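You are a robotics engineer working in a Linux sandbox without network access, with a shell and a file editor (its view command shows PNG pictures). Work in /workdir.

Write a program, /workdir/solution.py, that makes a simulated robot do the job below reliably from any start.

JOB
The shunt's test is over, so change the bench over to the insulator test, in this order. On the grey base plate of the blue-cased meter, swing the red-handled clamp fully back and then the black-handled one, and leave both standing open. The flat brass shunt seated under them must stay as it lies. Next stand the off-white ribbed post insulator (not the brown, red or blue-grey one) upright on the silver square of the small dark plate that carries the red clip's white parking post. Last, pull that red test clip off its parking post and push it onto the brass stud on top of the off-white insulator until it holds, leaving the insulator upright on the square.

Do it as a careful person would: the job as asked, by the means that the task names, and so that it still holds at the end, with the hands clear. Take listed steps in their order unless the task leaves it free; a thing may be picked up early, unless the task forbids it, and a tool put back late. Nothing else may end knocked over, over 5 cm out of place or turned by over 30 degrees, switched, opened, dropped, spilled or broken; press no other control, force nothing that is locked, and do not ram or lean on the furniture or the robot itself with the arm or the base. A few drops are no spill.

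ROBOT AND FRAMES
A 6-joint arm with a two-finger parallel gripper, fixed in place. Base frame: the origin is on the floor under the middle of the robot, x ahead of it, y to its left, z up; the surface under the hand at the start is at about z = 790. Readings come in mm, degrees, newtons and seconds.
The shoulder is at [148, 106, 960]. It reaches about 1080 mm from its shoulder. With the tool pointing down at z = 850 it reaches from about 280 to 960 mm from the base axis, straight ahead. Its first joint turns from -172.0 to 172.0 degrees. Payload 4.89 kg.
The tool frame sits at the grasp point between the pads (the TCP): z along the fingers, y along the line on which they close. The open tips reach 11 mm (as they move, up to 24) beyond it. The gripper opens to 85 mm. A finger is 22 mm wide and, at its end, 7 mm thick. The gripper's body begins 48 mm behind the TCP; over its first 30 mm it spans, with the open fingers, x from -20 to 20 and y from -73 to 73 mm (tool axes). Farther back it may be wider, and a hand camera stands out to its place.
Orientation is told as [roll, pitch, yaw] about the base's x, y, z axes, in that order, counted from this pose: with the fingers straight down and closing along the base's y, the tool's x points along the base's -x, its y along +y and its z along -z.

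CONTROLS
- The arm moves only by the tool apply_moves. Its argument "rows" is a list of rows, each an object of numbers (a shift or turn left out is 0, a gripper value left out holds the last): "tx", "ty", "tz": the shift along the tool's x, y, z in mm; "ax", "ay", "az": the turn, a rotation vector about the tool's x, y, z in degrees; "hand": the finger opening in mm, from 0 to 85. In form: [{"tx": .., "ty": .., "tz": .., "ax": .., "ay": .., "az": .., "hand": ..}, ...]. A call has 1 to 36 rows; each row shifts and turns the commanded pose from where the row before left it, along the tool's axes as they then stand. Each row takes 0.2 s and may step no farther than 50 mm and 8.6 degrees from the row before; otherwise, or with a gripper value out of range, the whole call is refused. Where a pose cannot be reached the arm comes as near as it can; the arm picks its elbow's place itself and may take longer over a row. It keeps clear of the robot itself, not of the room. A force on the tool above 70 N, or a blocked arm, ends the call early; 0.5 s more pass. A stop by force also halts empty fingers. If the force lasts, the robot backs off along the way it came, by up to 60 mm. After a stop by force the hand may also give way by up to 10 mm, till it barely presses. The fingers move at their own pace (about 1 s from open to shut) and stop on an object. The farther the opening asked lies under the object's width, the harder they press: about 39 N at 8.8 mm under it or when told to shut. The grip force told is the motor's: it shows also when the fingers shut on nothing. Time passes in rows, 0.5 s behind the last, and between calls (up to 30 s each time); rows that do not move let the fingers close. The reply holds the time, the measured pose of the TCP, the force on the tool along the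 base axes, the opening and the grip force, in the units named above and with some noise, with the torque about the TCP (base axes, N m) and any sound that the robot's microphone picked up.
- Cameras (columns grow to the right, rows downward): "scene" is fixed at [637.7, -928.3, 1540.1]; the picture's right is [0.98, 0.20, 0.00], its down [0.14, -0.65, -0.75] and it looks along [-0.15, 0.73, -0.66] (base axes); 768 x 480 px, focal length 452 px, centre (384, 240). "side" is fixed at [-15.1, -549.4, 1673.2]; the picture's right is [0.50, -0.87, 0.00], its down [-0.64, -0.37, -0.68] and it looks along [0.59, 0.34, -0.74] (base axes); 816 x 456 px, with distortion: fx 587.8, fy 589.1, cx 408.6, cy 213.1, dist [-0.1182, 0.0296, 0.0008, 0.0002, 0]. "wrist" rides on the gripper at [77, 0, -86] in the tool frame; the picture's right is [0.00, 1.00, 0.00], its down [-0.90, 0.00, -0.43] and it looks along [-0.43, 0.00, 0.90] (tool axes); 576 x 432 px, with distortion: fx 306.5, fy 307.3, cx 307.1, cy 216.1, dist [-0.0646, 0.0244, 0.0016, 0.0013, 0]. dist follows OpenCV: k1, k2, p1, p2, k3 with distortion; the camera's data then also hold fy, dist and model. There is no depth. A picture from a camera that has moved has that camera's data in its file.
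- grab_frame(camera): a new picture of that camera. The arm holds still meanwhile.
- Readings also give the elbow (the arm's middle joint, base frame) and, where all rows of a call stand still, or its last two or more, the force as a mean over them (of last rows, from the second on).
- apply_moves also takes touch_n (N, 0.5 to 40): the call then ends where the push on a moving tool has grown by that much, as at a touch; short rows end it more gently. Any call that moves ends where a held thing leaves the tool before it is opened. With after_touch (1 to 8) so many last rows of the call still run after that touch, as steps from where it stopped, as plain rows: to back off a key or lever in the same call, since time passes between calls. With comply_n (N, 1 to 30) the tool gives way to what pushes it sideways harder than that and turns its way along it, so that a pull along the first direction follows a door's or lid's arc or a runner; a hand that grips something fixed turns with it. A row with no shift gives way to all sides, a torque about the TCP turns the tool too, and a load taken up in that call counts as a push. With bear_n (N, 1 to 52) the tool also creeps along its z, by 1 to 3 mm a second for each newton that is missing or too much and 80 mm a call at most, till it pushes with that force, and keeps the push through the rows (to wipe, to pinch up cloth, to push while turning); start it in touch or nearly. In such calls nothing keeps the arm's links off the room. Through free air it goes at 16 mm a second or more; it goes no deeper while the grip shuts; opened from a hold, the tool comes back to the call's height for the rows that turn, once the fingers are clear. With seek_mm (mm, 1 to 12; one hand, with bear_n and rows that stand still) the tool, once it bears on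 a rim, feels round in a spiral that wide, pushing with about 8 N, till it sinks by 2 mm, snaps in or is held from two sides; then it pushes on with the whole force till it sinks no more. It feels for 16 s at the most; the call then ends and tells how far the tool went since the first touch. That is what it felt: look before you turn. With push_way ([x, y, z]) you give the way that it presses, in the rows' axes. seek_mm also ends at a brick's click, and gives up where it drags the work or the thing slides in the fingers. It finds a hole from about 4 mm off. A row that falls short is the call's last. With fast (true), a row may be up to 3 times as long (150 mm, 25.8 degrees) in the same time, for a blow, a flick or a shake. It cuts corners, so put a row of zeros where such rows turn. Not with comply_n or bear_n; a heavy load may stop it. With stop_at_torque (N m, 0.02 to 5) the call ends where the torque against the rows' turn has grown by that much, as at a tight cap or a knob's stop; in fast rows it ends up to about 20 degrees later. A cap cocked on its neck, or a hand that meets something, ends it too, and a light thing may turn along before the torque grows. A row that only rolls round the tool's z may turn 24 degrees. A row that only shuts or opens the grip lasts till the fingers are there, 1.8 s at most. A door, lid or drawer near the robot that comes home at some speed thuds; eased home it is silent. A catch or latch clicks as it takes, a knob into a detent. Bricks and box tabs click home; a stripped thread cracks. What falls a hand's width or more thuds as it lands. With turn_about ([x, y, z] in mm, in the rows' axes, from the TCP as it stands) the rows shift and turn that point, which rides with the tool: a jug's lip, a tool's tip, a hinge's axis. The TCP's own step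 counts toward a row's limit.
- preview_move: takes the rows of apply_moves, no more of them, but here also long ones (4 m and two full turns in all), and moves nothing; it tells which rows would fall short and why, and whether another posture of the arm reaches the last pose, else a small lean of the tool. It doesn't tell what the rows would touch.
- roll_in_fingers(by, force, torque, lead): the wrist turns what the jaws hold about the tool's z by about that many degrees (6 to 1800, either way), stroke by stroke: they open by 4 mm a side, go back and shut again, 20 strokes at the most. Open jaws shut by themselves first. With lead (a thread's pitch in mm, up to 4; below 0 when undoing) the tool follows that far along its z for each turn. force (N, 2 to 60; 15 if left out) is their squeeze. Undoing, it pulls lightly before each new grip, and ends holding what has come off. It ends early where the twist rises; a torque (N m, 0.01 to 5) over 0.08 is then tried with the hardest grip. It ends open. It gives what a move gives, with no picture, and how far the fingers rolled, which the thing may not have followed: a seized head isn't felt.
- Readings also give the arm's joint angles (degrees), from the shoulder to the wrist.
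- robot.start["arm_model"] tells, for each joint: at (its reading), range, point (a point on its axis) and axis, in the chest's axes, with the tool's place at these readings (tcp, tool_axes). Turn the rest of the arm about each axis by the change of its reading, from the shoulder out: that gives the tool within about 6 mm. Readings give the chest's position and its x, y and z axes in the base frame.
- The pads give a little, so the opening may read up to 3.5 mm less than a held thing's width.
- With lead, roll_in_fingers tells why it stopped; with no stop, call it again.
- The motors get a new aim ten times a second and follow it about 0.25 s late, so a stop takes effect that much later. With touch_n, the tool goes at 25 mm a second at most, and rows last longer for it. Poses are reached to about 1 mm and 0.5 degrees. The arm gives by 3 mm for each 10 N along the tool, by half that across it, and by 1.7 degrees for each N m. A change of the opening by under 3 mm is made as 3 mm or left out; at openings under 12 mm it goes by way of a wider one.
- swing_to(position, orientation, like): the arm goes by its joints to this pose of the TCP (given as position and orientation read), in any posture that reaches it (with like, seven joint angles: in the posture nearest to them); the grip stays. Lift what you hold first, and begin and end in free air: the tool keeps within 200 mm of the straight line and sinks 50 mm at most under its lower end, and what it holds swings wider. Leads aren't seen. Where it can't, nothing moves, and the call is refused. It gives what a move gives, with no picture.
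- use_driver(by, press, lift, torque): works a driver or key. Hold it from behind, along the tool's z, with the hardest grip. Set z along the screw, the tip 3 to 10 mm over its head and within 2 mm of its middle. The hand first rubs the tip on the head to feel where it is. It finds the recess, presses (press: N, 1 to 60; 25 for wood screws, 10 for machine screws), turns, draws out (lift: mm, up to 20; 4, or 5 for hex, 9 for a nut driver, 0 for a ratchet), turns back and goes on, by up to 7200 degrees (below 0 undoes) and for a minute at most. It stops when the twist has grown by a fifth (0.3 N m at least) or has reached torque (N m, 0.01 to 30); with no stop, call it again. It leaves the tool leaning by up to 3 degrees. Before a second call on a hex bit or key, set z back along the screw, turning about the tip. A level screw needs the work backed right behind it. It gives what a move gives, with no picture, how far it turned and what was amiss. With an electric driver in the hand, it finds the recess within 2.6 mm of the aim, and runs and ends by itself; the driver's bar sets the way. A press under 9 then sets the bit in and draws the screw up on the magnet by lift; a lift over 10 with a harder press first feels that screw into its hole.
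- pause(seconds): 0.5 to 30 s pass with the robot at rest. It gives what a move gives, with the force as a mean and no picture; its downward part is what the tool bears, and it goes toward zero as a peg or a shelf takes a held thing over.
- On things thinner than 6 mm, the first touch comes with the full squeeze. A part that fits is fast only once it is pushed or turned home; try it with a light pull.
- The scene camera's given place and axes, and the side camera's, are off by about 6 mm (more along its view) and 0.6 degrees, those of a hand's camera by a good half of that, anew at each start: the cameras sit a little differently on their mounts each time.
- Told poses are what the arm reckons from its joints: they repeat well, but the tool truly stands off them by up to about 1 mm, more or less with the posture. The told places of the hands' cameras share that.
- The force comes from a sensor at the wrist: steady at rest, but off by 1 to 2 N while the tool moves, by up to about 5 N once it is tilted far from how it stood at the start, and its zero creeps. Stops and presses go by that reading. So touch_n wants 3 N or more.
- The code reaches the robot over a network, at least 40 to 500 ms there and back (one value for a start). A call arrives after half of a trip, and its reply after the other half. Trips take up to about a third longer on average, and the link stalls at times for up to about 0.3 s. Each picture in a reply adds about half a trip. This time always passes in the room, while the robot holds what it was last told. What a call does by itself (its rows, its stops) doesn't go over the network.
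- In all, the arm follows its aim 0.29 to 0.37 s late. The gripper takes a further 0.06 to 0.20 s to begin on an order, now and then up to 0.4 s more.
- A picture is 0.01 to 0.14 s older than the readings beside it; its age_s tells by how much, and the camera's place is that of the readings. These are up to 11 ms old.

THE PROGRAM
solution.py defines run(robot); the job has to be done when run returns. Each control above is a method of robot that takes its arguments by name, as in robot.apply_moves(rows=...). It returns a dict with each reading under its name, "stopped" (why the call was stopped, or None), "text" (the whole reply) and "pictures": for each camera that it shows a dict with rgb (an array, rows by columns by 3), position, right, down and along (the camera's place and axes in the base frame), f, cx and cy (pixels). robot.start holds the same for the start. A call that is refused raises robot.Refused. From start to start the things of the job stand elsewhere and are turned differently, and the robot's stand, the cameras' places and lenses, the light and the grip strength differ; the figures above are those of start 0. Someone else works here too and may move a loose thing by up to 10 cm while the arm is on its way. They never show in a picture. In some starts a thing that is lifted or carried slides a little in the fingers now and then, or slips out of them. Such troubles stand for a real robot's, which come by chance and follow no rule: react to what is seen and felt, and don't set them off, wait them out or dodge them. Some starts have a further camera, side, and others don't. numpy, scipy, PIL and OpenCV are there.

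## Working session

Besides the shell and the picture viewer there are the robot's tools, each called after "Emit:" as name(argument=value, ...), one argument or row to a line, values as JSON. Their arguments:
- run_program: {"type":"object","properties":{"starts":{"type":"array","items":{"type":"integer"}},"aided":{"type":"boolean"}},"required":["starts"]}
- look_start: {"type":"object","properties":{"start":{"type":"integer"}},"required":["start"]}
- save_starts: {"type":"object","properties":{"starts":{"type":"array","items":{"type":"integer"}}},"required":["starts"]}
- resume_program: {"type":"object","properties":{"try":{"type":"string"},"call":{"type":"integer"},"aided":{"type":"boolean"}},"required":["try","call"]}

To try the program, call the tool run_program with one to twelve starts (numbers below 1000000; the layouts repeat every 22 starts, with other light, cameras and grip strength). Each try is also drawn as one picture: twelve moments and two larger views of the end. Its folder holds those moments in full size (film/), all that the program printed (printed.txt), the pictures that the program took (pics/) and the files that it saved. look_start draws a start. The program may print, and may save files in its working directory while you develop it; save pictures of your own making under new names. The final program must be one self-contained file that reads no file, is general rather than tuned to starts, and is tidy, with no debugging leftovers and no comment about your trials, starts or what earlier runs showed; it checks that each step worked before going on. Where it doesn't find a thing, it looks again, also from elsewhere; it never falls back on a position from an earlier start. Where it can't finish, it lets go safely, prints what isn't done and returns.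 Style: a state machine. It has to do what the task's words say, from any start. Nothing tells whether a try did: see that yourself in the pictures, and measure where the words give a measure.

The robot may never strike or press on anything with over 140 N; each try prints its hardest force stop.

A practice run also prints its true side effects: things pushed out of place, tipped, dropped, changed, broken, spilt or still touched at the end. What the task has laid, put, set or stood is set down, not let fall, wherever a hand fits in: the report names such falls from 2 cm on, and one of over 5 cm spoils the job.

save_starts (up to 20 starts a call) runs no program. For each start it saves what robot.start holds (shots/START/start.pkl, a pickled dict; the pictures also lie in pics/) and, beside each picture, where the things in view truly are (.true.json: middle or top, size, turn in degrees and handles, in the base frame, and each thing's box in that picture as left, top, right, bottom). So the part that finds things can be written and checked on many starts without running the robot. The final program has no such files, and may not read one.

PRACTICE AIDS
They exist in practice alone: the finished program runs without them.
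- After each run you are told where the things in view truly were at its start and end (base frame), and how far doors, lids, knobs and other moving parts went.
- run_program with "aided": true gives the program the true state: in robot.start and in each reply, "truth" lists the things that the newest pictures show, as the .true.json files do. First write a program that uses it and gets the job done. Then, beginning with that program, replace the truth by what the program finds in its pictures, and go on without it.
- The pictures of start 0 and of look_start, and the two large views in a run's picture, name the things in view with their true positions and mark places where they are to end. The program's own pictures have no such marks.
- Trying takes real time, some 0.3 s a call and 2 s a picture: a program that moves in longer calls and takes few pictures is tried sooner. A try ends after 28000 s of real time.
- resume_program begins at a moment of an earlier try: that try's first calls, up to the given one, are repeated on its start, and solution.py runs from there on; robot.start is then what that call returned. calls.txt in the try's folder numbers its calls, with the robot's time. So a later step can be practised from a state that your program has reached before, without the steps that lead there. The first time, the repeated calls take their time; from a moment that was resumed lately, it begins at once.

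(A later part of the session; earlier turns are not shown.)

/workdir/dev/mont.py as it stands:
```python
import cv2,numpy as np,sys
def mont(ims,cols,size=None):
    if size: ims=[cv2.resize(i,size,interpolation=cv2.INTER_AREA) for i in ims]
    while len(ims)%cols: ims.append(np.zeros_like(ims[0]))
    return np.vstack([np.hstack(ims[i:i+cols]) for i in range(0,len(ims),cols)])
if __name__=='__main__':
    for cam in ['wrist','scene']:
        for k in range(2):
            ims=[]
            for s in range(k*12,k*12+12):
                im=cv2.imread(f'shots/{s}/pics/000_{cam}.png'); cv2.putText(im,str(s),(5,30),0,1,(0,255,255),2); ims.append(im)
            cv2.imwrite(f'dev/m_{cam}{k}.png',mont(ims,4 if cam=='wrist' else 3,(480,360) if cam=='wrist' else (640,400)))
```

View /workdir/dev/m_wrist0.png

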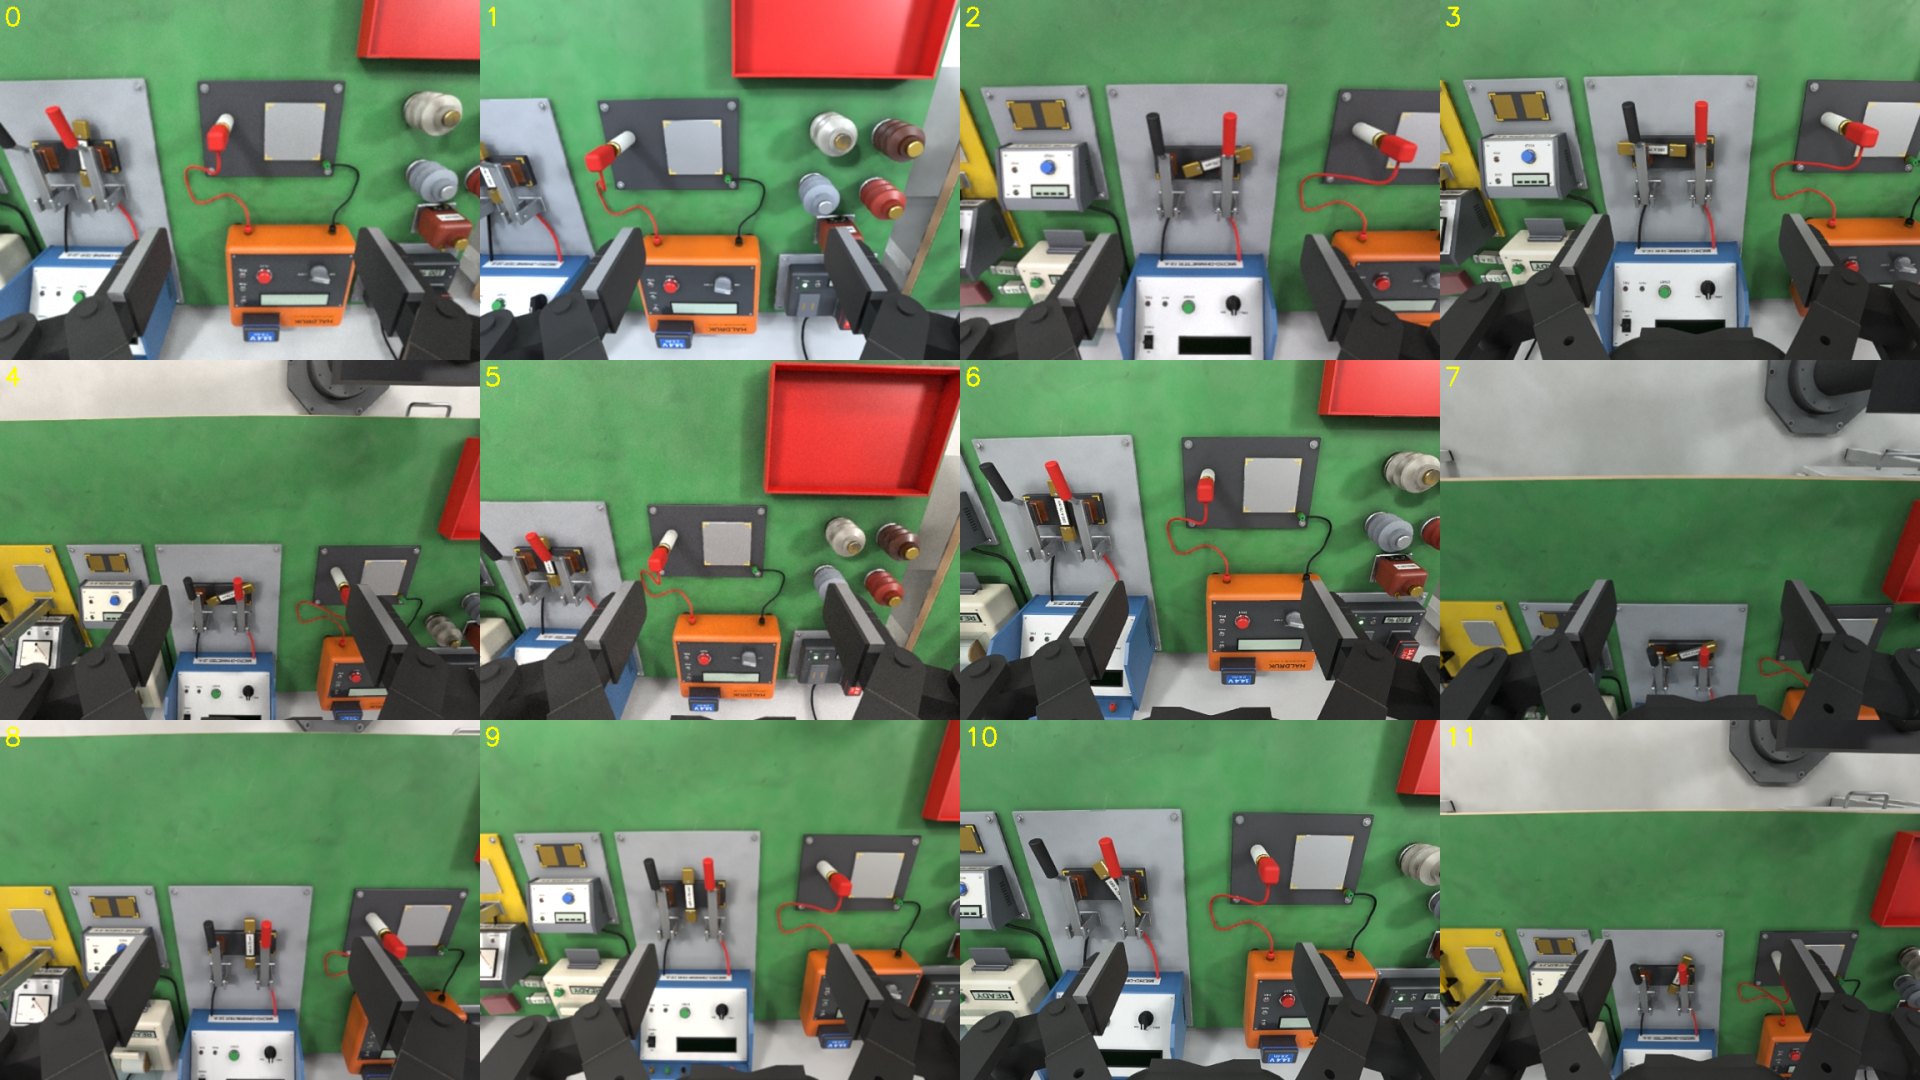

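View /workdir/dev/m_scene0.png

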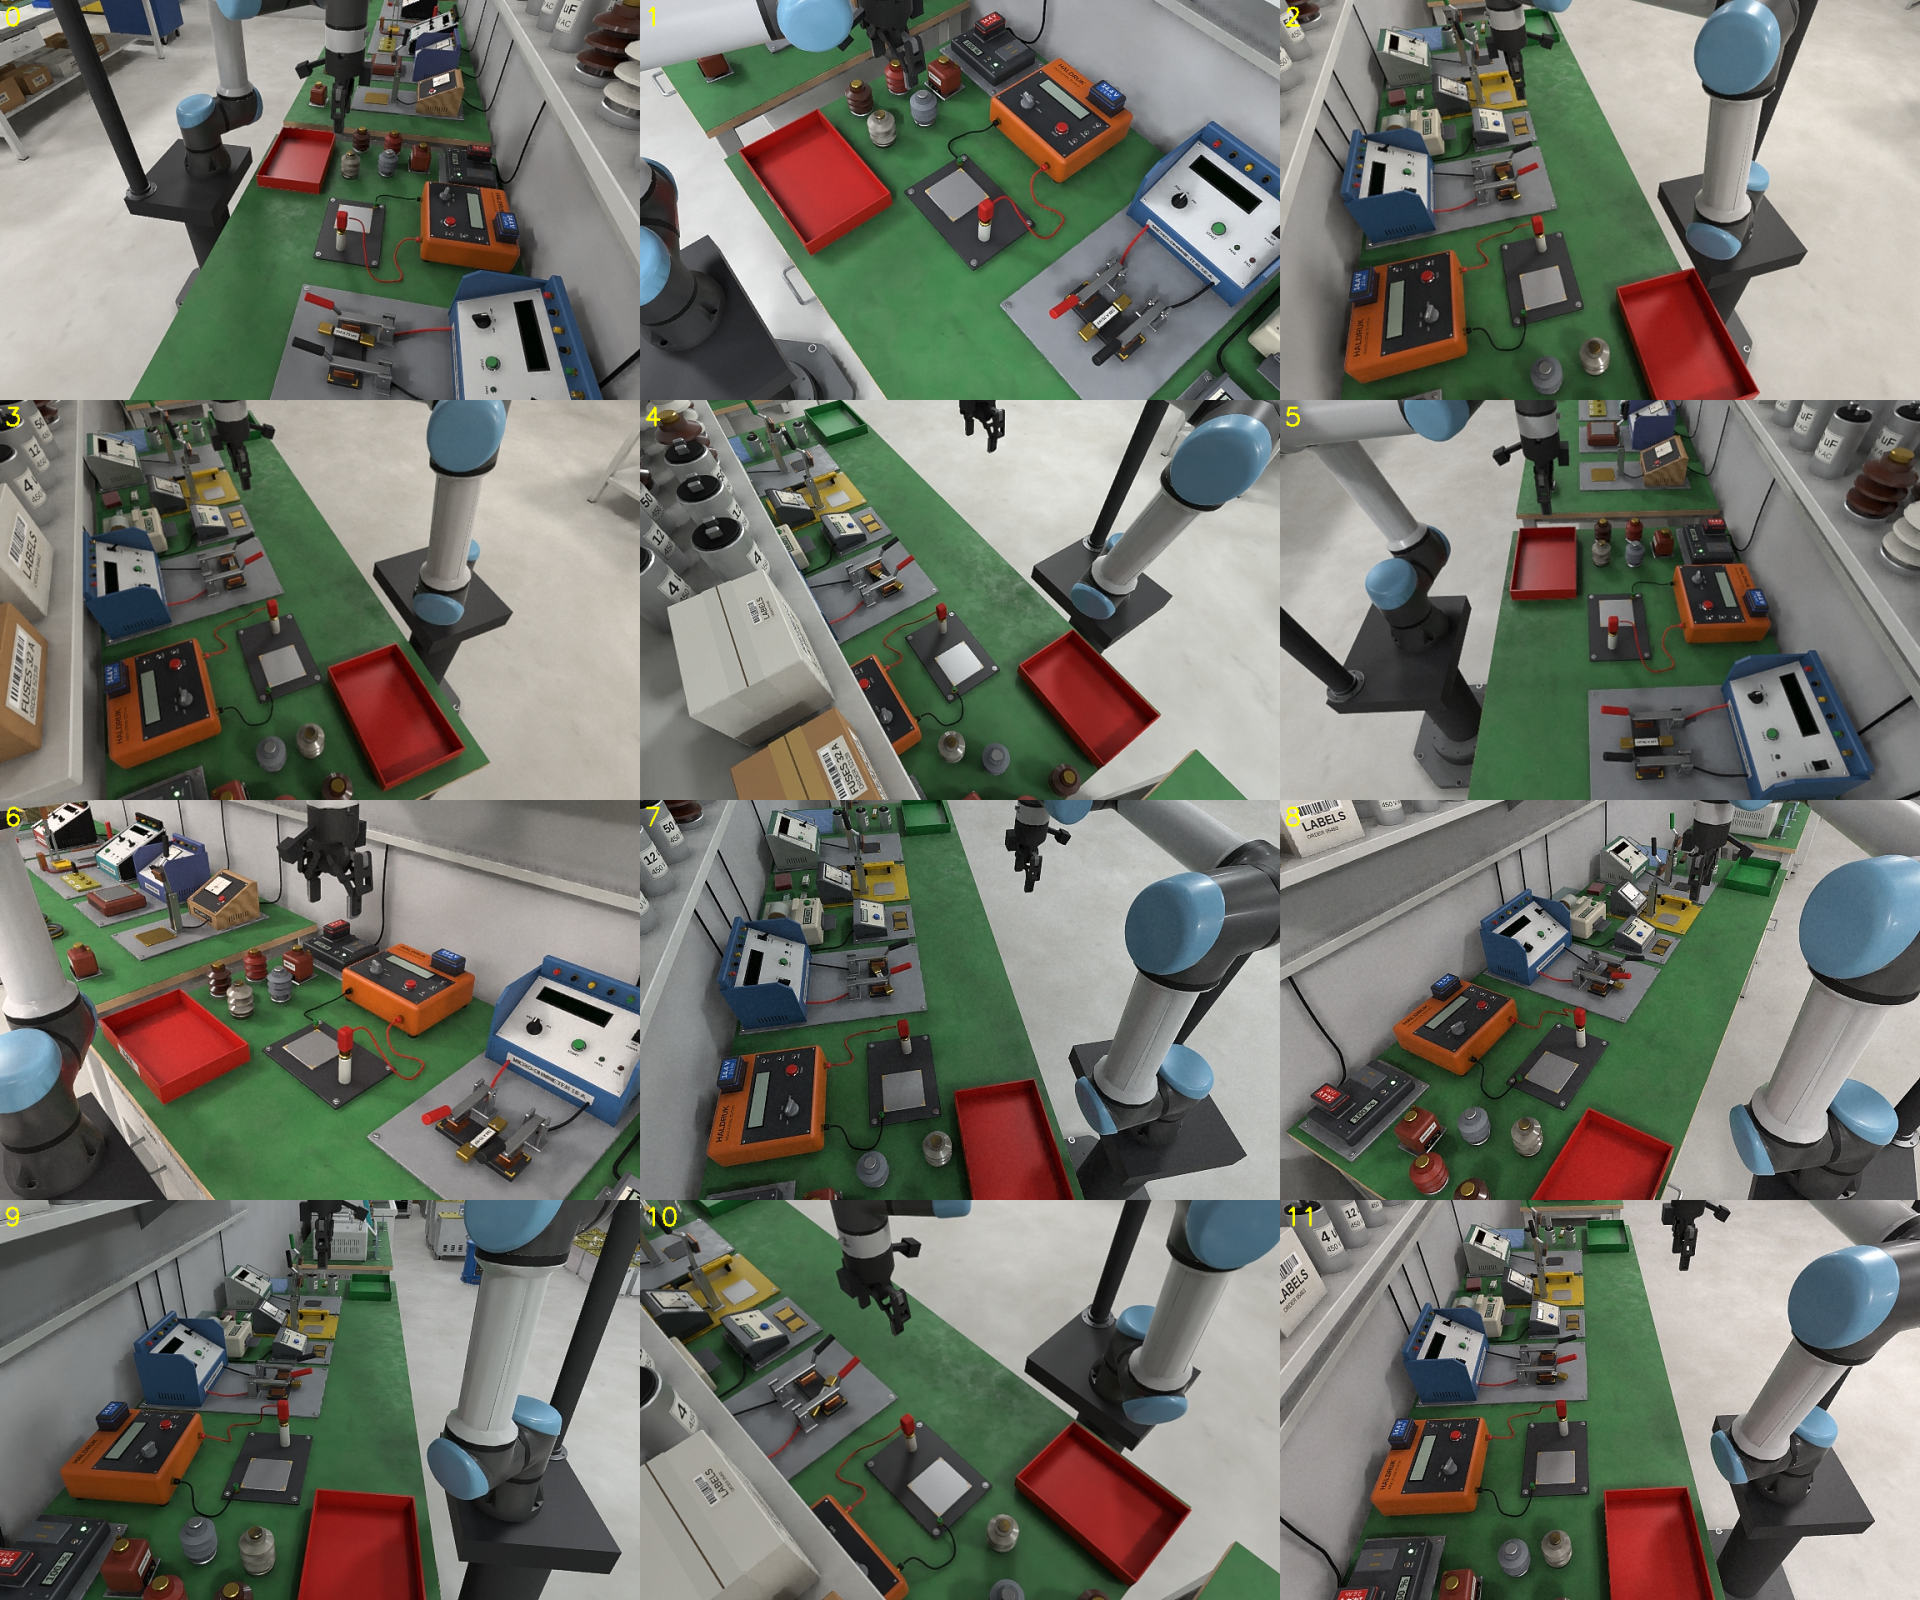

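```bash
cd /workdir; cat > dev/tab.py <<'E'
import pickle,json,glob,os,sys
import numpy as np
from scipy.spatial.transform import Rotation as R
names=set()
for s in range(40):
    d=pickle.load(open(f'shots/{s}/start.pkl','rb'))
    T={}
    for f in glob.glob(f'shots/{s}/pics/*.true.json'):
        for t in json.load(open(f))['things']:
            names.add(t['name'])
            if t.get('centre',[0,0,0])[2]<1200: T[t['name']]=t
    def g(n,k): return T.get(n,{}).get(k)
    P=np.array(g('earth plate','top'))
    w=d['pictures']['wrist']
    Rt=R.from_euler('xyz',d['orientation'],degrees=True).as_matrix()@np.diag([-1,1,-1])
    print(s,P[:2],'ins',np.array(g('post insulator','centre'))[:2]-P[:2],'piv',(np.array(g('micro-ohmmeter left clamp','pivot'))-P)[:2],'sh',(np.array(g('current shunt','centre'))-P)[:2],g('current shunt','yaw'),'cam',np.round(Rt.T@(w['position']-d['position'])),np.round(Rt.T@w['along'],2),w['f'],w['cx'],w['cy'],w['rgb'].shape[:2],w.get('model'), w.get('dist',[0,0])[:2], len(d['pictures']))
print(names)
E
python3 dev/tab.py
```

```text
0 [ 575. -160.] ins [-42. 211.] piv [ 115. -340.] sh [  32. -366.] -7.0 cam [ 77.  -1. -86.] [-0.43  0.    0.9 ] 306.5 307.1 216.1 (432, 576) radial [-0.0646  0.0244] 3
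1 [ 625. -110.] ins [ 85. 340.] piv [ 115. -340.] sh [  40. -390.] 180.0 cam [ 77.  -1. -86.] [-0.43 -0.    0.9 ] 306.5 307.1 216.1 (432, 576) radial [-0.0646  0.0244] 3
2 [575.  40.] ins [-74. 209.] piv [ 115. -340.] sh [  32. -356.] -73.0 cam [ 77.  -1. -86.] [-0.43  0.    0.9 ] 306.5 307.1 216.1 (432, 576) radial [-0.0646  0.0244] 3
3 [575.  40.] ins [  7. 224.] piv [ 115. -340.] sh [  29. -424.] -92.0 cam [ 77.  -1. -86.] [-0.43 -0.    0.9 ] 306.5 307.1 216.1 (432, 576) radial [-0.0646  0.0244] 3
4 [575. -60.] ins [142. 180.] piv [ 115. -340.] sh [  32. -366.] -67.0 cam [ 77.  -1. -86.] [-0.43 -0.    0.9 ] 306.5 307.1 216.1 (432, 576) radial [-0.0646  0.0244] 3
5 [625.  40.] ins [-35. 230.] piv [ 115. -340.] sh [  40. -390.] 180.0 cam [ 77.  -1. -86.] [-0.43  0.    0.9 ] 306.5 307.1 216.1 (432, 576) radial [-0.0646  0.0244] 3
6 [575. -60.] ins [-35. 230.] piv [ 115. -340.] sh [  40. -390.] 180.0 cam [ 77.  -1. -86.] [-0.43  0.    0.9 ] 306.5 307.1 216.1 (432, 576) radial [-0.0646  0.0244] 3
7 [ 625. -160.] ins [-63. 169.] piv [ 115. -340.] sh [  30. -367.] 110.0 cam [ 75.  -1. -84.] [-0.43 -0.    0.9 ] 306.5 307.1 216.1 (432, 576) radial [-0.0646  0.0244] 3
8 [675.  40.] ins [-63. 188.] piv [ 115. -340.] sh [  35. -371.] -179.0 cam [ 78.  -1. -85.] [-0.43 -0.    0.9 ] 306.5 307.1 216.1 (432, 576) radial [-0.0646  0.0244] 3
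9 [575. -10.] ins [-35. 230.] piv [ 115. -340.] sh [  40. -390.] 180.0 cam [ 77.  -1. -86.] [-0.43 -0.    0.9 ] 306.5 307.1 216.1 (432, 576) radial [-0.0646  0.0244] 3
10 [ 575. -110.] ins [-11. 171.] piv [ 115. -340.] sh [  47. -364.] 28.0 cam [ 75.  -1. -84.] [-0.43 -0.    0.9 ] 306.5 307.1 216.1 (432, 576) radial [-0.0646  0.0244] 3
11 [625. -60.] ins [-12. 230.] piv [ 115. -340.] sh [  29. -353.] 158.0 cam [ 76.  -1. -85.] [-0.43  0.    0.9 ] 306.5 307.1 216.1 (432, 576) radial [-0.0646  0.0244] 3
12 [575. -10.] ins [-60. 159.] piv [ 115. -340.] sh [  14. -352.] 149.0 cam [ 77.  -1. -86.] [-0.43  0.    0.9 ] 306.5 307.1 216.1 (432, 576) radial [-0.0646  0.0244] 3
13 [725. -60.] ins [ -3. 150.] piv [ 115. -340.] sh [  39. -417.] 157.0 cam [ 77.  -1. -86.] [-0.43  0.    0.9 ] 306.5 307.1 216.1 (432, 576) radial [-0.0646  0.0244] 3
14 [625. -10.] ins [-62. 111.] piv [ 115. -340.] sh [  41. -424.] -85.0 cam [ 77.  -1. -86.] [-0.43  0.    0.9 ] 306.5 307.1 216.1 (432, 576) radial [-0.0646  0.0244] 3
15 [575. -10.] ins [-51. 170.] piv [ 115. -340.] sh [  38. -427.] -94.0 cam [ 77.  -1. -86.] [-0.43  0.    0.9 ] 306.5 307.1 216.1 (432, 576) radial [-0.0646  0.0244] 3
16 [ 625. -110.] ins [ 29. 340.] piv [ 115. -340.] sh [  46. -454.] -133.0 cam [ 77.  -1. -86.] [-0.43  0.    0.9 ] 306.5 307.1 216.1 (432, 576) radial [-0.0646  0.0244] 3
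17 [675. -10.] ins [-65. 184.] piv [ 115. -340.] sh [  31. -423.] -87.0 cam [ 77.  -1. -86.] [-0.43 -0.    0.9 ] 306.5 307.1 216.1 (432, 576) radial [-0.0646  0.0244] 3
18 [625.  40.] ins [-25. 340.] piv [ 115. -340.] sh [  40. -390.] 180.0 cam [ 77.  -1. -86.] [-0.43  0.    0.9 ] 306.5 307.1 216.1 (432, 576) radial [-0.0646  0.0244] 3
19 [625.  40.] ins [ 85. 340.] piv [ 115. -340.] sh [  40. -390.] 180.0 cam [ 77.  -1. -86.] [-0.43  0.    0.9 ] 306.5 307.1 216.1 (432, 576) radial [-0.0646  0.0244] 3
20 [ 725. -160.] ins [-12. 224.] piv [ 115. -340.] sh [  40. -390.] 180.0 cam [ 77.  -1. -86.] [-0.43 -0.    0.9 ] 306.5 307.1 216.1 (432, 576) radial [-0.0646  0.0244] 3
21 [ 575. -110.] ins [-81. 146.] piv [ 115. -340.] sh [  35. -361.] -103.0 cam [ 77.  -1. -86.] [-0.43  0.    0.9 ] 306.5 307.1 216.1 (432, 576) radial [-0.0646  0.0244] 3
22 [ 575. -160.] ins [-42. 211.] piv [ 115. -340.] sh [  33. -366.] -7.0 cam [ 77.  -1. -86.] [-0.43 -0.    0.9 ] 306.5 307.1 216.1 (432, 576) radial [-0.0646  0.0244] 3
23 [ 625. -110.] ins [-35. 230.] piv [ 115. -340.] sh [  40. -390.] 180.0 cam [ 77.  -1. -86.] [-0.43  0.    0.9 ] 306.5 307.1 216.1 (432, 576) radial [-0.0646  0.0244] 3
24 [575.  40.] ins [-74. 209.] piv [ 115. -340.] sh [  33. -355.] -73.0 cam [ 77.  -1. -86.] [-0.43  0.    0.9 ] 306.5 307.1 216.1 (432, 576) radial [-0.0646  0.0244] 3
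25 [575.  40.] ins [  7. 224.] piv [ 115. -340.] sh [  29. -424.] -92.0 cam [ 77.  -1. -86.] [-0.43 -0.    0.9 ] 306.5 307.1 216.1 (432, 576) radial [-0.0646  0.0244] 3
26 [575. -60.] ins [142. 180.] piv [ 115. -340.] sh [  32. -366.] -67.0 cam [ 77.  -1. -86.] [-0.43  0.    0.9 ] 306.5 307.1 216.1 (432, 576) radial [-0.0646  0.0244] 3
27 [625.  40.] ins [-35. 230.] piv [ 115. -340.] sh [  40. -390.] 180.0 cam [ 77.  -1. -86.] [-0.43  0.    0.9 ] 306.5 307.1 216.1 (432, 576) radial [-0.0646  0.0244] 3
28 [575. -60.] ins [-35. 230.] piv [ 115. -340.] sh [  40. -390.] 180.0 cam [ 77.  -1. -86.] [-0.43 -0.    0.9 ] 306.5 307.1 216.1 (432, 576) radial [-0.0646  0.0244] 3
29 [ 625. -160.] ins [-63. 169.] piv [ 115. -340.] sh [  30. -367.] 110.0 cam [ 78.  -1. -86.] [-0.43 -0.    0.9 ] 306.5 307.1 216.1 (432, 576) radial [-0.0646  0.0244] 3
30 [675.  40.] ins [-63. 188.] piv [ 115. -340.] sh [  35. -371.] -179.0 cam [ 77.  -1. -86.] [-0.43 -0.    0.9 ] 306.5 307.1 216.1 (432, 576) radial [-0.0646  0.0244] 3
31 [575. -10.] ins [ 85. 340.] piv [ 115. -340.] sh [  40. -390.] 180.0 cam [ 77.  -1. -86.] [-0.43  0.    0.9 ] 306.5 307.1 216.1 (432, 576) radial [-0.0646  0.0244] 3
32 [ 575. -110.] ins [-11. 171.] piv [ 115. -340.] sh [  47. -364.] 28.0 cam [ 77.  -1. -86.] [-0.43 -0.    0.9 ] 306.5 307.1 216.1 (432, 576) radial [-0.0646  0.0244] 3
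33 [625. -60.] ins [-12. 230.] piv [ 115. -340.] sh [  28. -353.] 158.0 cam [ 77.  -1. -86.] [-0.43 -0.    0.9 ] 306.5 307.1 216.1 (432, 576) radial [-0.0646  0.0244] 3
34 [575. -10.] ins [-60. 159.] piv [ 115. -340.] sh [  14. -352.] 149.0 cam [ 77.  -1. -86.] [-0.43  0.    0.9 ] 306.5 307.1 216.1 (432, 576) radial [-0.0646  0.0244] 3
35 [725. -60.] ins [ -3. 150.] piv [ 115. -340.] sh [  38. -417.] 157.0 cam [ 77.  -1. -86.] [-0.43  0.    0.9 ] 306.5 307.1 216.1 (432, 576) radial [-0.0646  0.0244] 3
36 [625. -10.] ins [ 85. 312.] piv [ 115. -340.] sh [  40. -424.] -84.0 cam [ 77.  -1. -86.] [-0.43  0.    0.9 ] 306.5 307.1 216.1 (432, 576) radial [-0.0646  0.0244] 3
37 [575. -10.] ins [-51. 170.] piv [ 115. -340.] sh [  38. -427.] -94.0 cam [ 77.  -1. -86.] [-0.43  0.    0.9 ] 306.5 307.1 216.1 (432, 576) radial [-0.0646  0.0244] 3
38 [ 625. -110.] ins [-76. 173.] piv [ 115. -340.] sh [  46. -454.] -133.0 cam [ 77.  -1. -86.] [-0.43 -0.    0.9 ] 306.5 307.1 216.1 (432, 576) radial [-0.0646  0.0244] 3
39 [675. -10.] ins [ 85. 313.] piv [ 115. -340.] sh [  31. -423.] -87.0 cam [ 77.  -1. -86.] [-0.43 -0.    0.9 ] 306.5 307.1 216.1 (432, 576) radial [-0.0646  0.0244] 3
{'insulation tester test button', 'black earth lead', 'test clip', 'post insulator', 'micro-ohmmeter start button', 'parts tray', 'micro-ohmmeter range dial', 'current shunt', 'voltage transformer', 'micro-ohmmeter right clamp', 'capacitor', 'fuse checker test button', 'micro-ohmmeter left clamp', 'insulation tester range dial', 'red test lead', 'surge arrester', 'earth plate'}
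```

View /workdir/dev/m_wrist1.png

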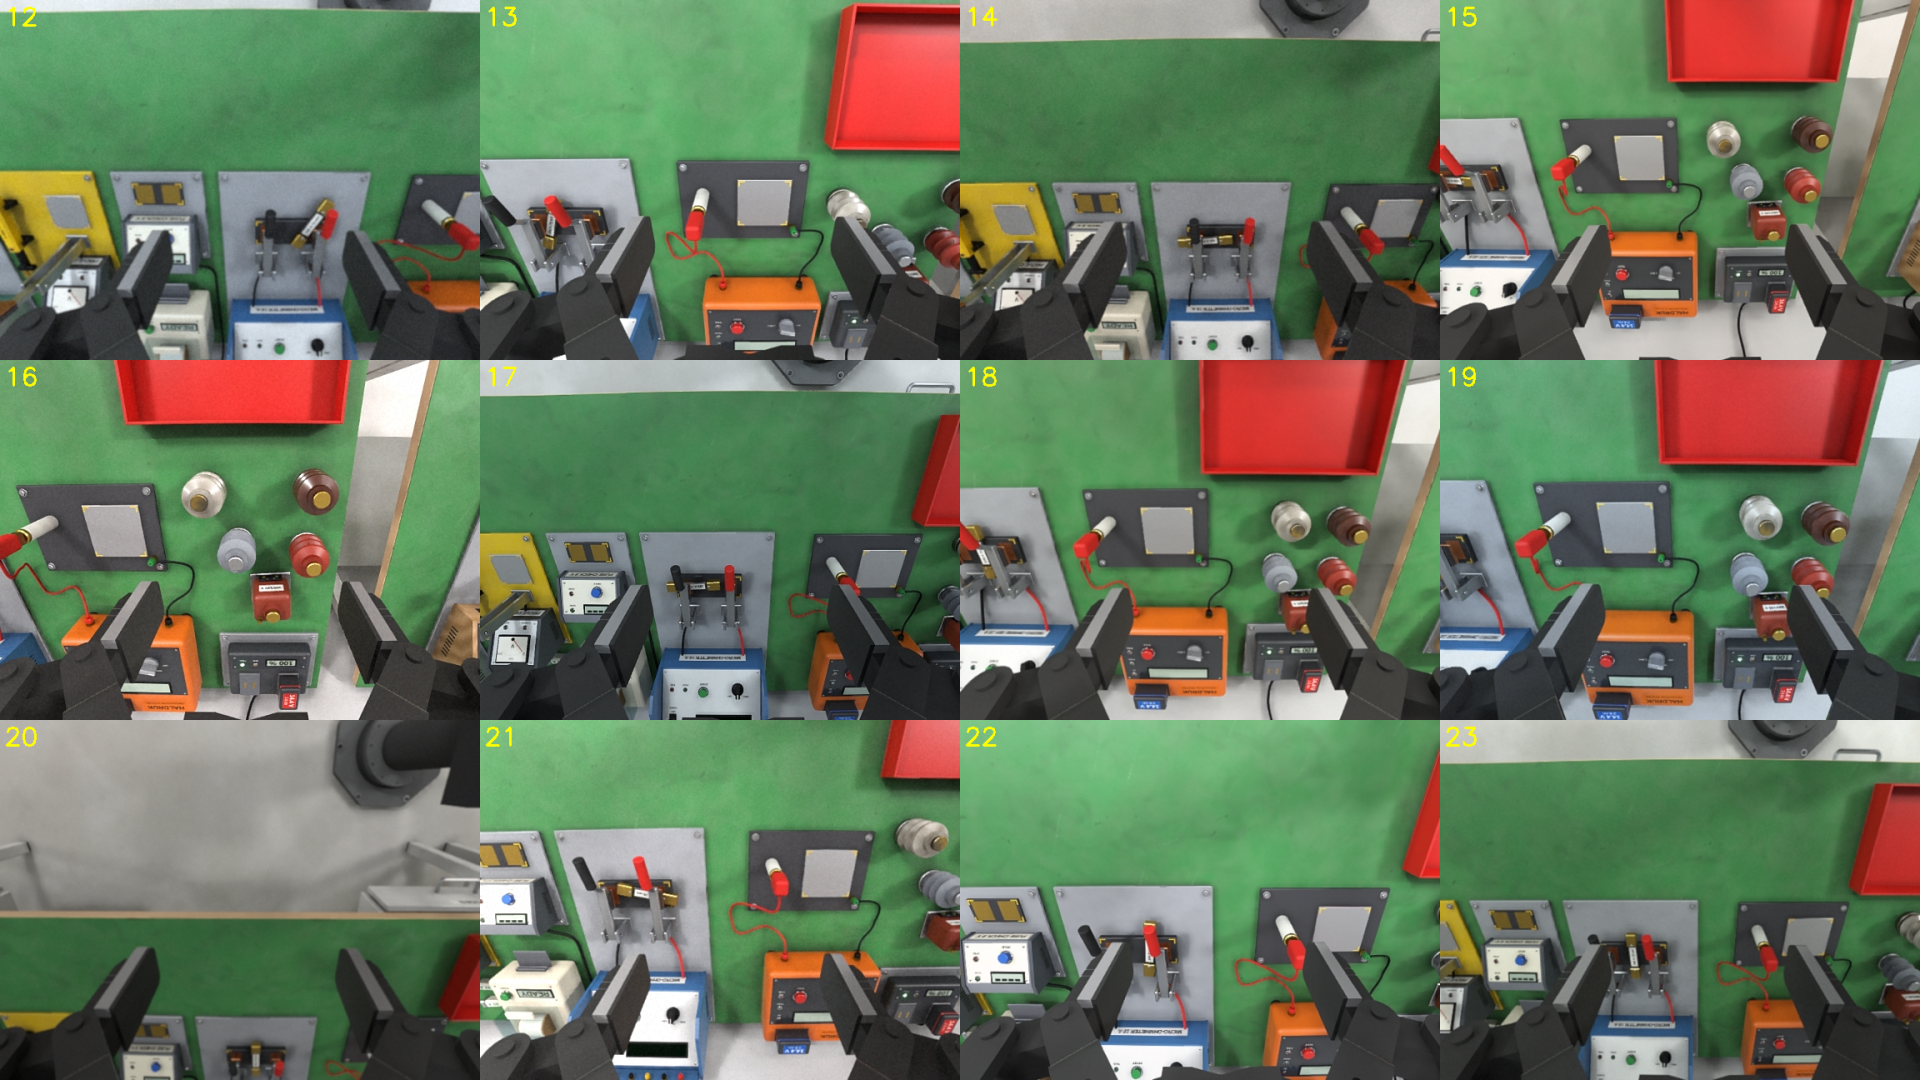

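```bash
cd /workdir; cat > dev/base.py <<'E'
import math, pickle
import numpy as np
from scipy.spatial.transform import Rotation as Rot
DOWN = np.diag([-1.0, 1.0, -1.0])
def ori(pitch=0, yaw=0, roll=0):
    return Rot.from_euler('xyz', [roll, pitch, yaw], degrees=True).as_matrix() @ DOWN
class Arm:
    def __init__(s, robot):
        s.r = robot; s.take(robot.start); s.log=[]
    def take(s, rep):
        s.rep = rep
        s.p = np.array(rep['position'], float)
        s.R = Rot.from_euler('xyz', rep['orientation'], degrees=True).as_matrix() @ DOWN
        return rep
    def rows(s, way, step=40, turn=8):
        p, R = s.p, s.R; rows = []
        for q, Q in way:
            q = np.array(q, float)
            w = Rot.from_matrix(R.T @ Q).as_rotvec()
            n = max(1, math.ceil(np.linalg.norm(q - p) / step), math.ceil(np.degrees(np.linalg.norm(w)) / turn))
            d = (q - p) / n
            for i in range(n):
                t = R.T @ d; a = np.degrees(w / n)
                rows.append(dict(tx=t[0], ty=t[1], tz=t[2], ax=a[0], ay=a[1], az=a[2]))
                R = R @ Rot.from_rotvec(w / n).as_matrix()
            p = q
        return [{k: float(v) for k, v in r.items()} for r in rows]
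    def go(s, p, R=None, hand=None, step=40, turn=8, **kw):
        return s.path([(p, s.R if R is None else R)], hand, step, turn, **kw)
    def path(s, way, hand=None, step=40, turn=8, **kw):
        rows = s.rows(way, step, turn)
        if hand is not None: rows[0]['hand'] = hand
        for i in range(0, len(rows), 36):
            rep = s.take(s.r.apply_moves(rows=rows[i:i+36], **kw))
            if rep['stopped']: print('STOP', rep['stopped']); break
        return rep
    def grip(s, w):
        return s.take(s.r.apply_moves(rows=[{'hand': w}]))
    def snap(s, cam='wrist'):
        rep = s.r.grab_frame(camera=cam)
        s.log.append(dict(rep=rep, p=s.p, R=s.R))
        return rep
    def show(s, tag=''):
        r = s.rep
        print(tag, r['t'], r['position'], r['orientation'], 'F', r['wrist_force'], 'M', r['moment'], 'gap', r['finger_gap'], r['gripper_force'], r['stopped'])
E
cat dev/base.py > solution.py; cat >> solution.py <<'E'
def run(robot):
    a = Arm(robot)
    print(robot.start.keys())
    P = np.array([575., -160, 802])
    def view(target, pitch, yaw, dist):
        R = ori(pitch, yaw)
        along = R @ np.array([-0.4314, 0, 0.9022])
        cam = np.array(target) - along * dist
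        p = cam - R @ np.array([77, 0, -86.])
        up = max(a.p[2], p[2], 1000)
        rep = a.path([((a.p[0], a.p[1], up), a.R), ((p[0], p[1], up), R), (p, R)])
        print('want', p); a.show()
        return rep
    rep = view(P + [0, -60, 0], 0, 0, 300)
    print(rep['text'], rep.keys(), rep['pictures'].keys())
    rep = a.snap(); print(rep['text'], rep.keys(), rep['pictures'].keys())
    view(P + [-20, -115, 80], -30, 0, 170); a.snap()
    view(P + [-20, -115, 80], -30, -70, 170); a.snap()
    view([533, 51, 850], -30, 0, 190); a.snap()
    view([533, 51, 850], 0, 0, 190); a.snap()
    view([600, -500, 850], 0, 0, 230); a.snap()
    view([590, -500, 850], -25, -85, 220); a.snap()
    view([590, -520, 850], -35, 0, 230); a.snap()
    a.go([450, -400, 1100], ori()); a.show()
    a.snap(); a.grip(40); a.show(); a.snap(); a.grip(0); a.show(); a.snap()
    a.snap('scene'); a.snap('side')
    pickle.dump(a.log, open('log.pkl', 'wb'))
E
```

```text
(no output)
```

Emit:
run_program(
  starts=[0],
  aided=true,
)

```text
start 0: the program ran to its end; ended at 32 s after 24 calls; force stops 0; side effects: none; picture: runs/003_start0/film.png
truly, at the start (base frame, mm): micro-ohmmeter left clamp middle [604.0, -500.0, 852.0], turned to -0.0 degrees (shut 0.0, open 80.0); micro-ohmmeter right clamp middle [604.0, -600.0, 852.0], turned to -0.0 degrees (shut 0.0, open 80.0); current shunt middle [607.0, -526.0, 816.0], turned -7.0 degrees; post insulator middle [533.0, 51.0, 835.0], turned 112.0 degrees; earth plate top [575.0, -160.0, 802.0], turned -90.0 degrees; test clip middle [555.0, -275.0, 895.0], turned -90.0 degrees; red test lead middle [663.0, -305.0, 829.0]; insulation tester test button middle [820.0, -210.0, 887.0], slid to -0.0 (shut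 0.0, open 3.0); insulation tester range dial middle [812.0, -110.0, 891.0], turned to 0.0 degrees (shut 0.0, open 150.0); black earth lead middle [679.0, -56.0, 808.0]; capacitor middle [869.0, -247.0, 1409.0], turned -91.0 degrees; capacitor middle [869.0, -160.0, 1409.0], turned -91.0 degrees; capacitor middle [868.0, -333.0, 1409.0], turned -89.0 degrees
truly, at the end (base frame, mm): micro-ohmmeter left clamp middle [604.0, -500.0, 852.0], turned to -0.0 degrees (shut 0.0, open 80.0); micro-ohmmeter right clamp middle [604.0, -600.0, 852.0], turned to -0.0 degrees (shut 0.0, open 80.0); current shunt middle [607.0, -526.0, 816.0], turned -7.0 degrees; post insulator middle [533.0, 51.0, 835.0], turned 112.0 degrees; earth plate top [575.0, -160.0, 802.0], turned -90.0 degrees; test clip middle [555.0, -275.0, 895.0], turned -90.0 degrees; red test lead middle [663.0, -305.0, 829.0]
truly, parts that move: micro-ohmmeter left clamp turns from 0 (shut) to 80 (open) degrees: -0 at the start, -0 to -0 on the way, -0 at the end; micro-ohmmeter right clamp turns from 0 (shut) to 80 (open) degrees: -0 at the start, -0 to -0 on the way, -0 at the end; insulation tester test button slides from 0 (shut) to 3 (open) mm: -0 at the start, -0 to -0 on the way, -0 at the end; insulation tester range dial turns from 0 (shut) to 150 (open) degrees: 0 at the start, 0 to 0 on the way, 0 at the end; fuse drawer slides from 0 (shut) to 328 (open) mm: 0 at the start, 0 to 0 on the way, 0 at the end; micro-ohmmeter range dial turns from 0 (shut) to 100 (open) degrees: 50 at the start, 50 to 50 on the way, 50 at the end; micro-ohmmeter start button slides from 0 (shut) to 3 (open) mm: -0 at the start, -0 to -0 on the way, -0 at the end; fuse checker test button slides from 0 (shut) to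 3 (open) mm: -0 at the start, -0 to -0 on the way, -0 at the end
dict_keys(['stopped', 'text', 't', 'position', 'orientation', 'wrist_force', 'moment', 'finger_gap', 'gripper_force', 'joint angles', 'elbow', 'chest position', 'chest axes', 'truth', 'pictures', 'arm_model'])
want [ 522.58 -220.    986.66]
 2.2 [523.0, -219.5, 986.9] [0.0, 0.1, 0.0] F [-0.2, 0.2, 0.6] M [-0.02, -0.03, 0.02] gap 85.0 0.1 None
t: 2.2
position: [523.0, -219.5, 986.9]
orientation: [0.0, 0.1, 0.0]
wrist_force: [-0.2, 0.2, 0.6]
moment: [-0.02, -0.03, 0.02]
finger_gap: 85.0
gripper_force: 0.1
joint angles: [-40.5, 4.6, 0.0, 108.6, 113.2, 90.1, -40.5]
elbow: [91.1, -17.0, 1384.2]
joints allow a turn about the tool's z of: [210.0, -130.0]
chest position: [0.1, -0.1, 960.1]
chest axes: [[1.0, 0.0, 0.0], [0.0, 1.0, 0.0], [0.0, 0.0, 1.0]] dict_keys(['stopped', 'text', 't', 'position', 'orientation', 'wrist_force', 'moment', 'finger_gap', 'gripper_force', 'joint angles', 'elbow', "joints allow a turn about the tool's z of", 'chest position', 'chest axes', 'truth', 'pictures']) dict_keys([])
taken dict_keys(['stopped', 'text', 'taken', 'truth', 'pictures']) dict_keys(['wrist'])
want [ 524.48438503 -275.          942.17859555]
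 4.5 [524.4, -275.4, 942.3] [-0.1, -30.1, 0.2] F [0.5, -0.2, -1.2] M [0.01, -0.01, 0.08] gap 85.0 0.1 None
want [ 544.56304499 -246.32470179  942.17859555]
 8.0 [544.8, -246.2, 942.4] [0.1, -29.9, -70.2] F [1.2, -0.3, 0.3] M [0.07, 0.14, -0.02] gap 85.0 0.1 None
want [485.99031784  51.         921.49115794]
 11.4 [485.0, 51.5, 921.9] [-0.1, -29.8, 0.0] F [1.6, -0.1, -0.8] M [-0.01, 0.16, 0.06] gap 85.0 0.0 None
want [528.034  51.    935.418]
 13.9 [528.4, 50.5, 935.4] [0.1, 0.0, -0.1] F [-0.2, 0.2, 0.2] M [-0.03, -0.03, 0.01] gap 85.0 0.0 None
want [ 577.778 -500.     971.506]
 18.2 [579.8, -499.7, 971.6] [-0.1, 0.0, 0.4] F [0.3, 0.0, 0.0] M [0.0, 0.04, 0.01] gap 85.0 0.1 None
want [ 584.44225674 -436.47470391  944.37687729]
 22.1 [584.3, -435.9, 944.8] [-0.2, -25.1, -85.1] F [1.5, -0.1, 1.1] M [0.09, 0.2, -0.04] gap 85.0 0.0 None
want [ 502.1038248  -520.          936.78587272]
 26.0 [502.2, -520.5, 936.3] [0.2, -35.3, -0.2] F [1.5, -0.6, -1.6] M [0.04, 0.07, 0.11] gap 85.0 0.1 None
 28.0 [450.3, -399.3, 1100.6] [-0.2, -0.1, 0.0] F [0.5, -0.3, 0.0] M [0.06, 0.09, -0.01] gap 85.0 0.0 None
 29.9 [450.3, -399.4, 1100.5] [-0.1, 0.1, 0.0] F [0.5, -0.5, -0.3] M [0.07, 0.08, -0.01] gap 40.9 0.0 None
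 31.6 [450.3, -399.4, 1100.5] [-0.1, 0.1, 0.0] F [0.4, -0.4, 0.0] M [0.06, 0.06, -0.01] gap 0.0 25.9 None
```

```bash
cd /workdir; ls runs/003_start0 runs/003_start0/*/; cat runs/003_start0/calls.txt | cut -c1-200 | head -8; cat > dev/viewlog.py <<'E'
import pickle,sys,cv2,numpy as np
sys.path.insert(0,'dev')
from mont import mont
L=pickle.load(open(sys.argv[1],'rb'))
idx=[int(i) for i in sys.argv[2].split(',')]
sc=float(sys.argv[3]); cols=int(sys.argv[4])
ims=[cv2.resize(list(L[i]['rep']['pictures'].values())[0]['rgb'][...,::-1],None,fx=sc,fy=sc,interpolation=cv2.INTER_CUBIC) for i in idx]
cv2.imwrite('dev/v.png',mont(ims,cols))
E
python3 dev/viewlog.py runs/003_start0/log.pkl 0,1,2,3,4,8 1.15 3; cp dev/v.png dev/v1.png; python3 dev/viewlog.py runs/003_start0/log.pkl 5,6,7,10 1.5 2
```

```text
runs/003_start0:
calls.txt
film
film.png
log.pkl
pics
printed.txt
solution.py

runs/003_start0/film/:
00_0s.png
01_8s.png
02_8s.png
03_14s.png
04_14s.png
05_22s.png
06_22s.png
07_28s.png
08_28s.png
09_32s.png
10_32s.png
11_32s.png

runs/003_start0/pics/:
000_scene.json
000_scene.png
000_side.json
000_side.png
000_wrist.json
000_wrist.png
002_wrist.json
002_wrist.png
004_wrist.json
004_wrist.png
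007_wrist.json
007_wrist.png
009_wrist.json
009_wrist.png
012_wrist.json
012_wrist.png
014_wrist.json
014_wrist.png
017_wrist.json
017_wrist.png
019_wrist.json
019_wrist.png
022_wrist.json
022_wrist.png
024_wrist.json
024_wrist.png
026_wrist.json
026_wrist.png
027_scene.json
027_scene.png
028_side.json
028_side.png
1 2.2 s apply_moves
2 2.3 s grab_frame
3 4.5 s apply_moves
4 4.5 s grab_frame
5 8.0 s apply_moves
6 8.0 s grab_frame
7 11.4 s apply_moves
8 11.5 s grab_frame
```

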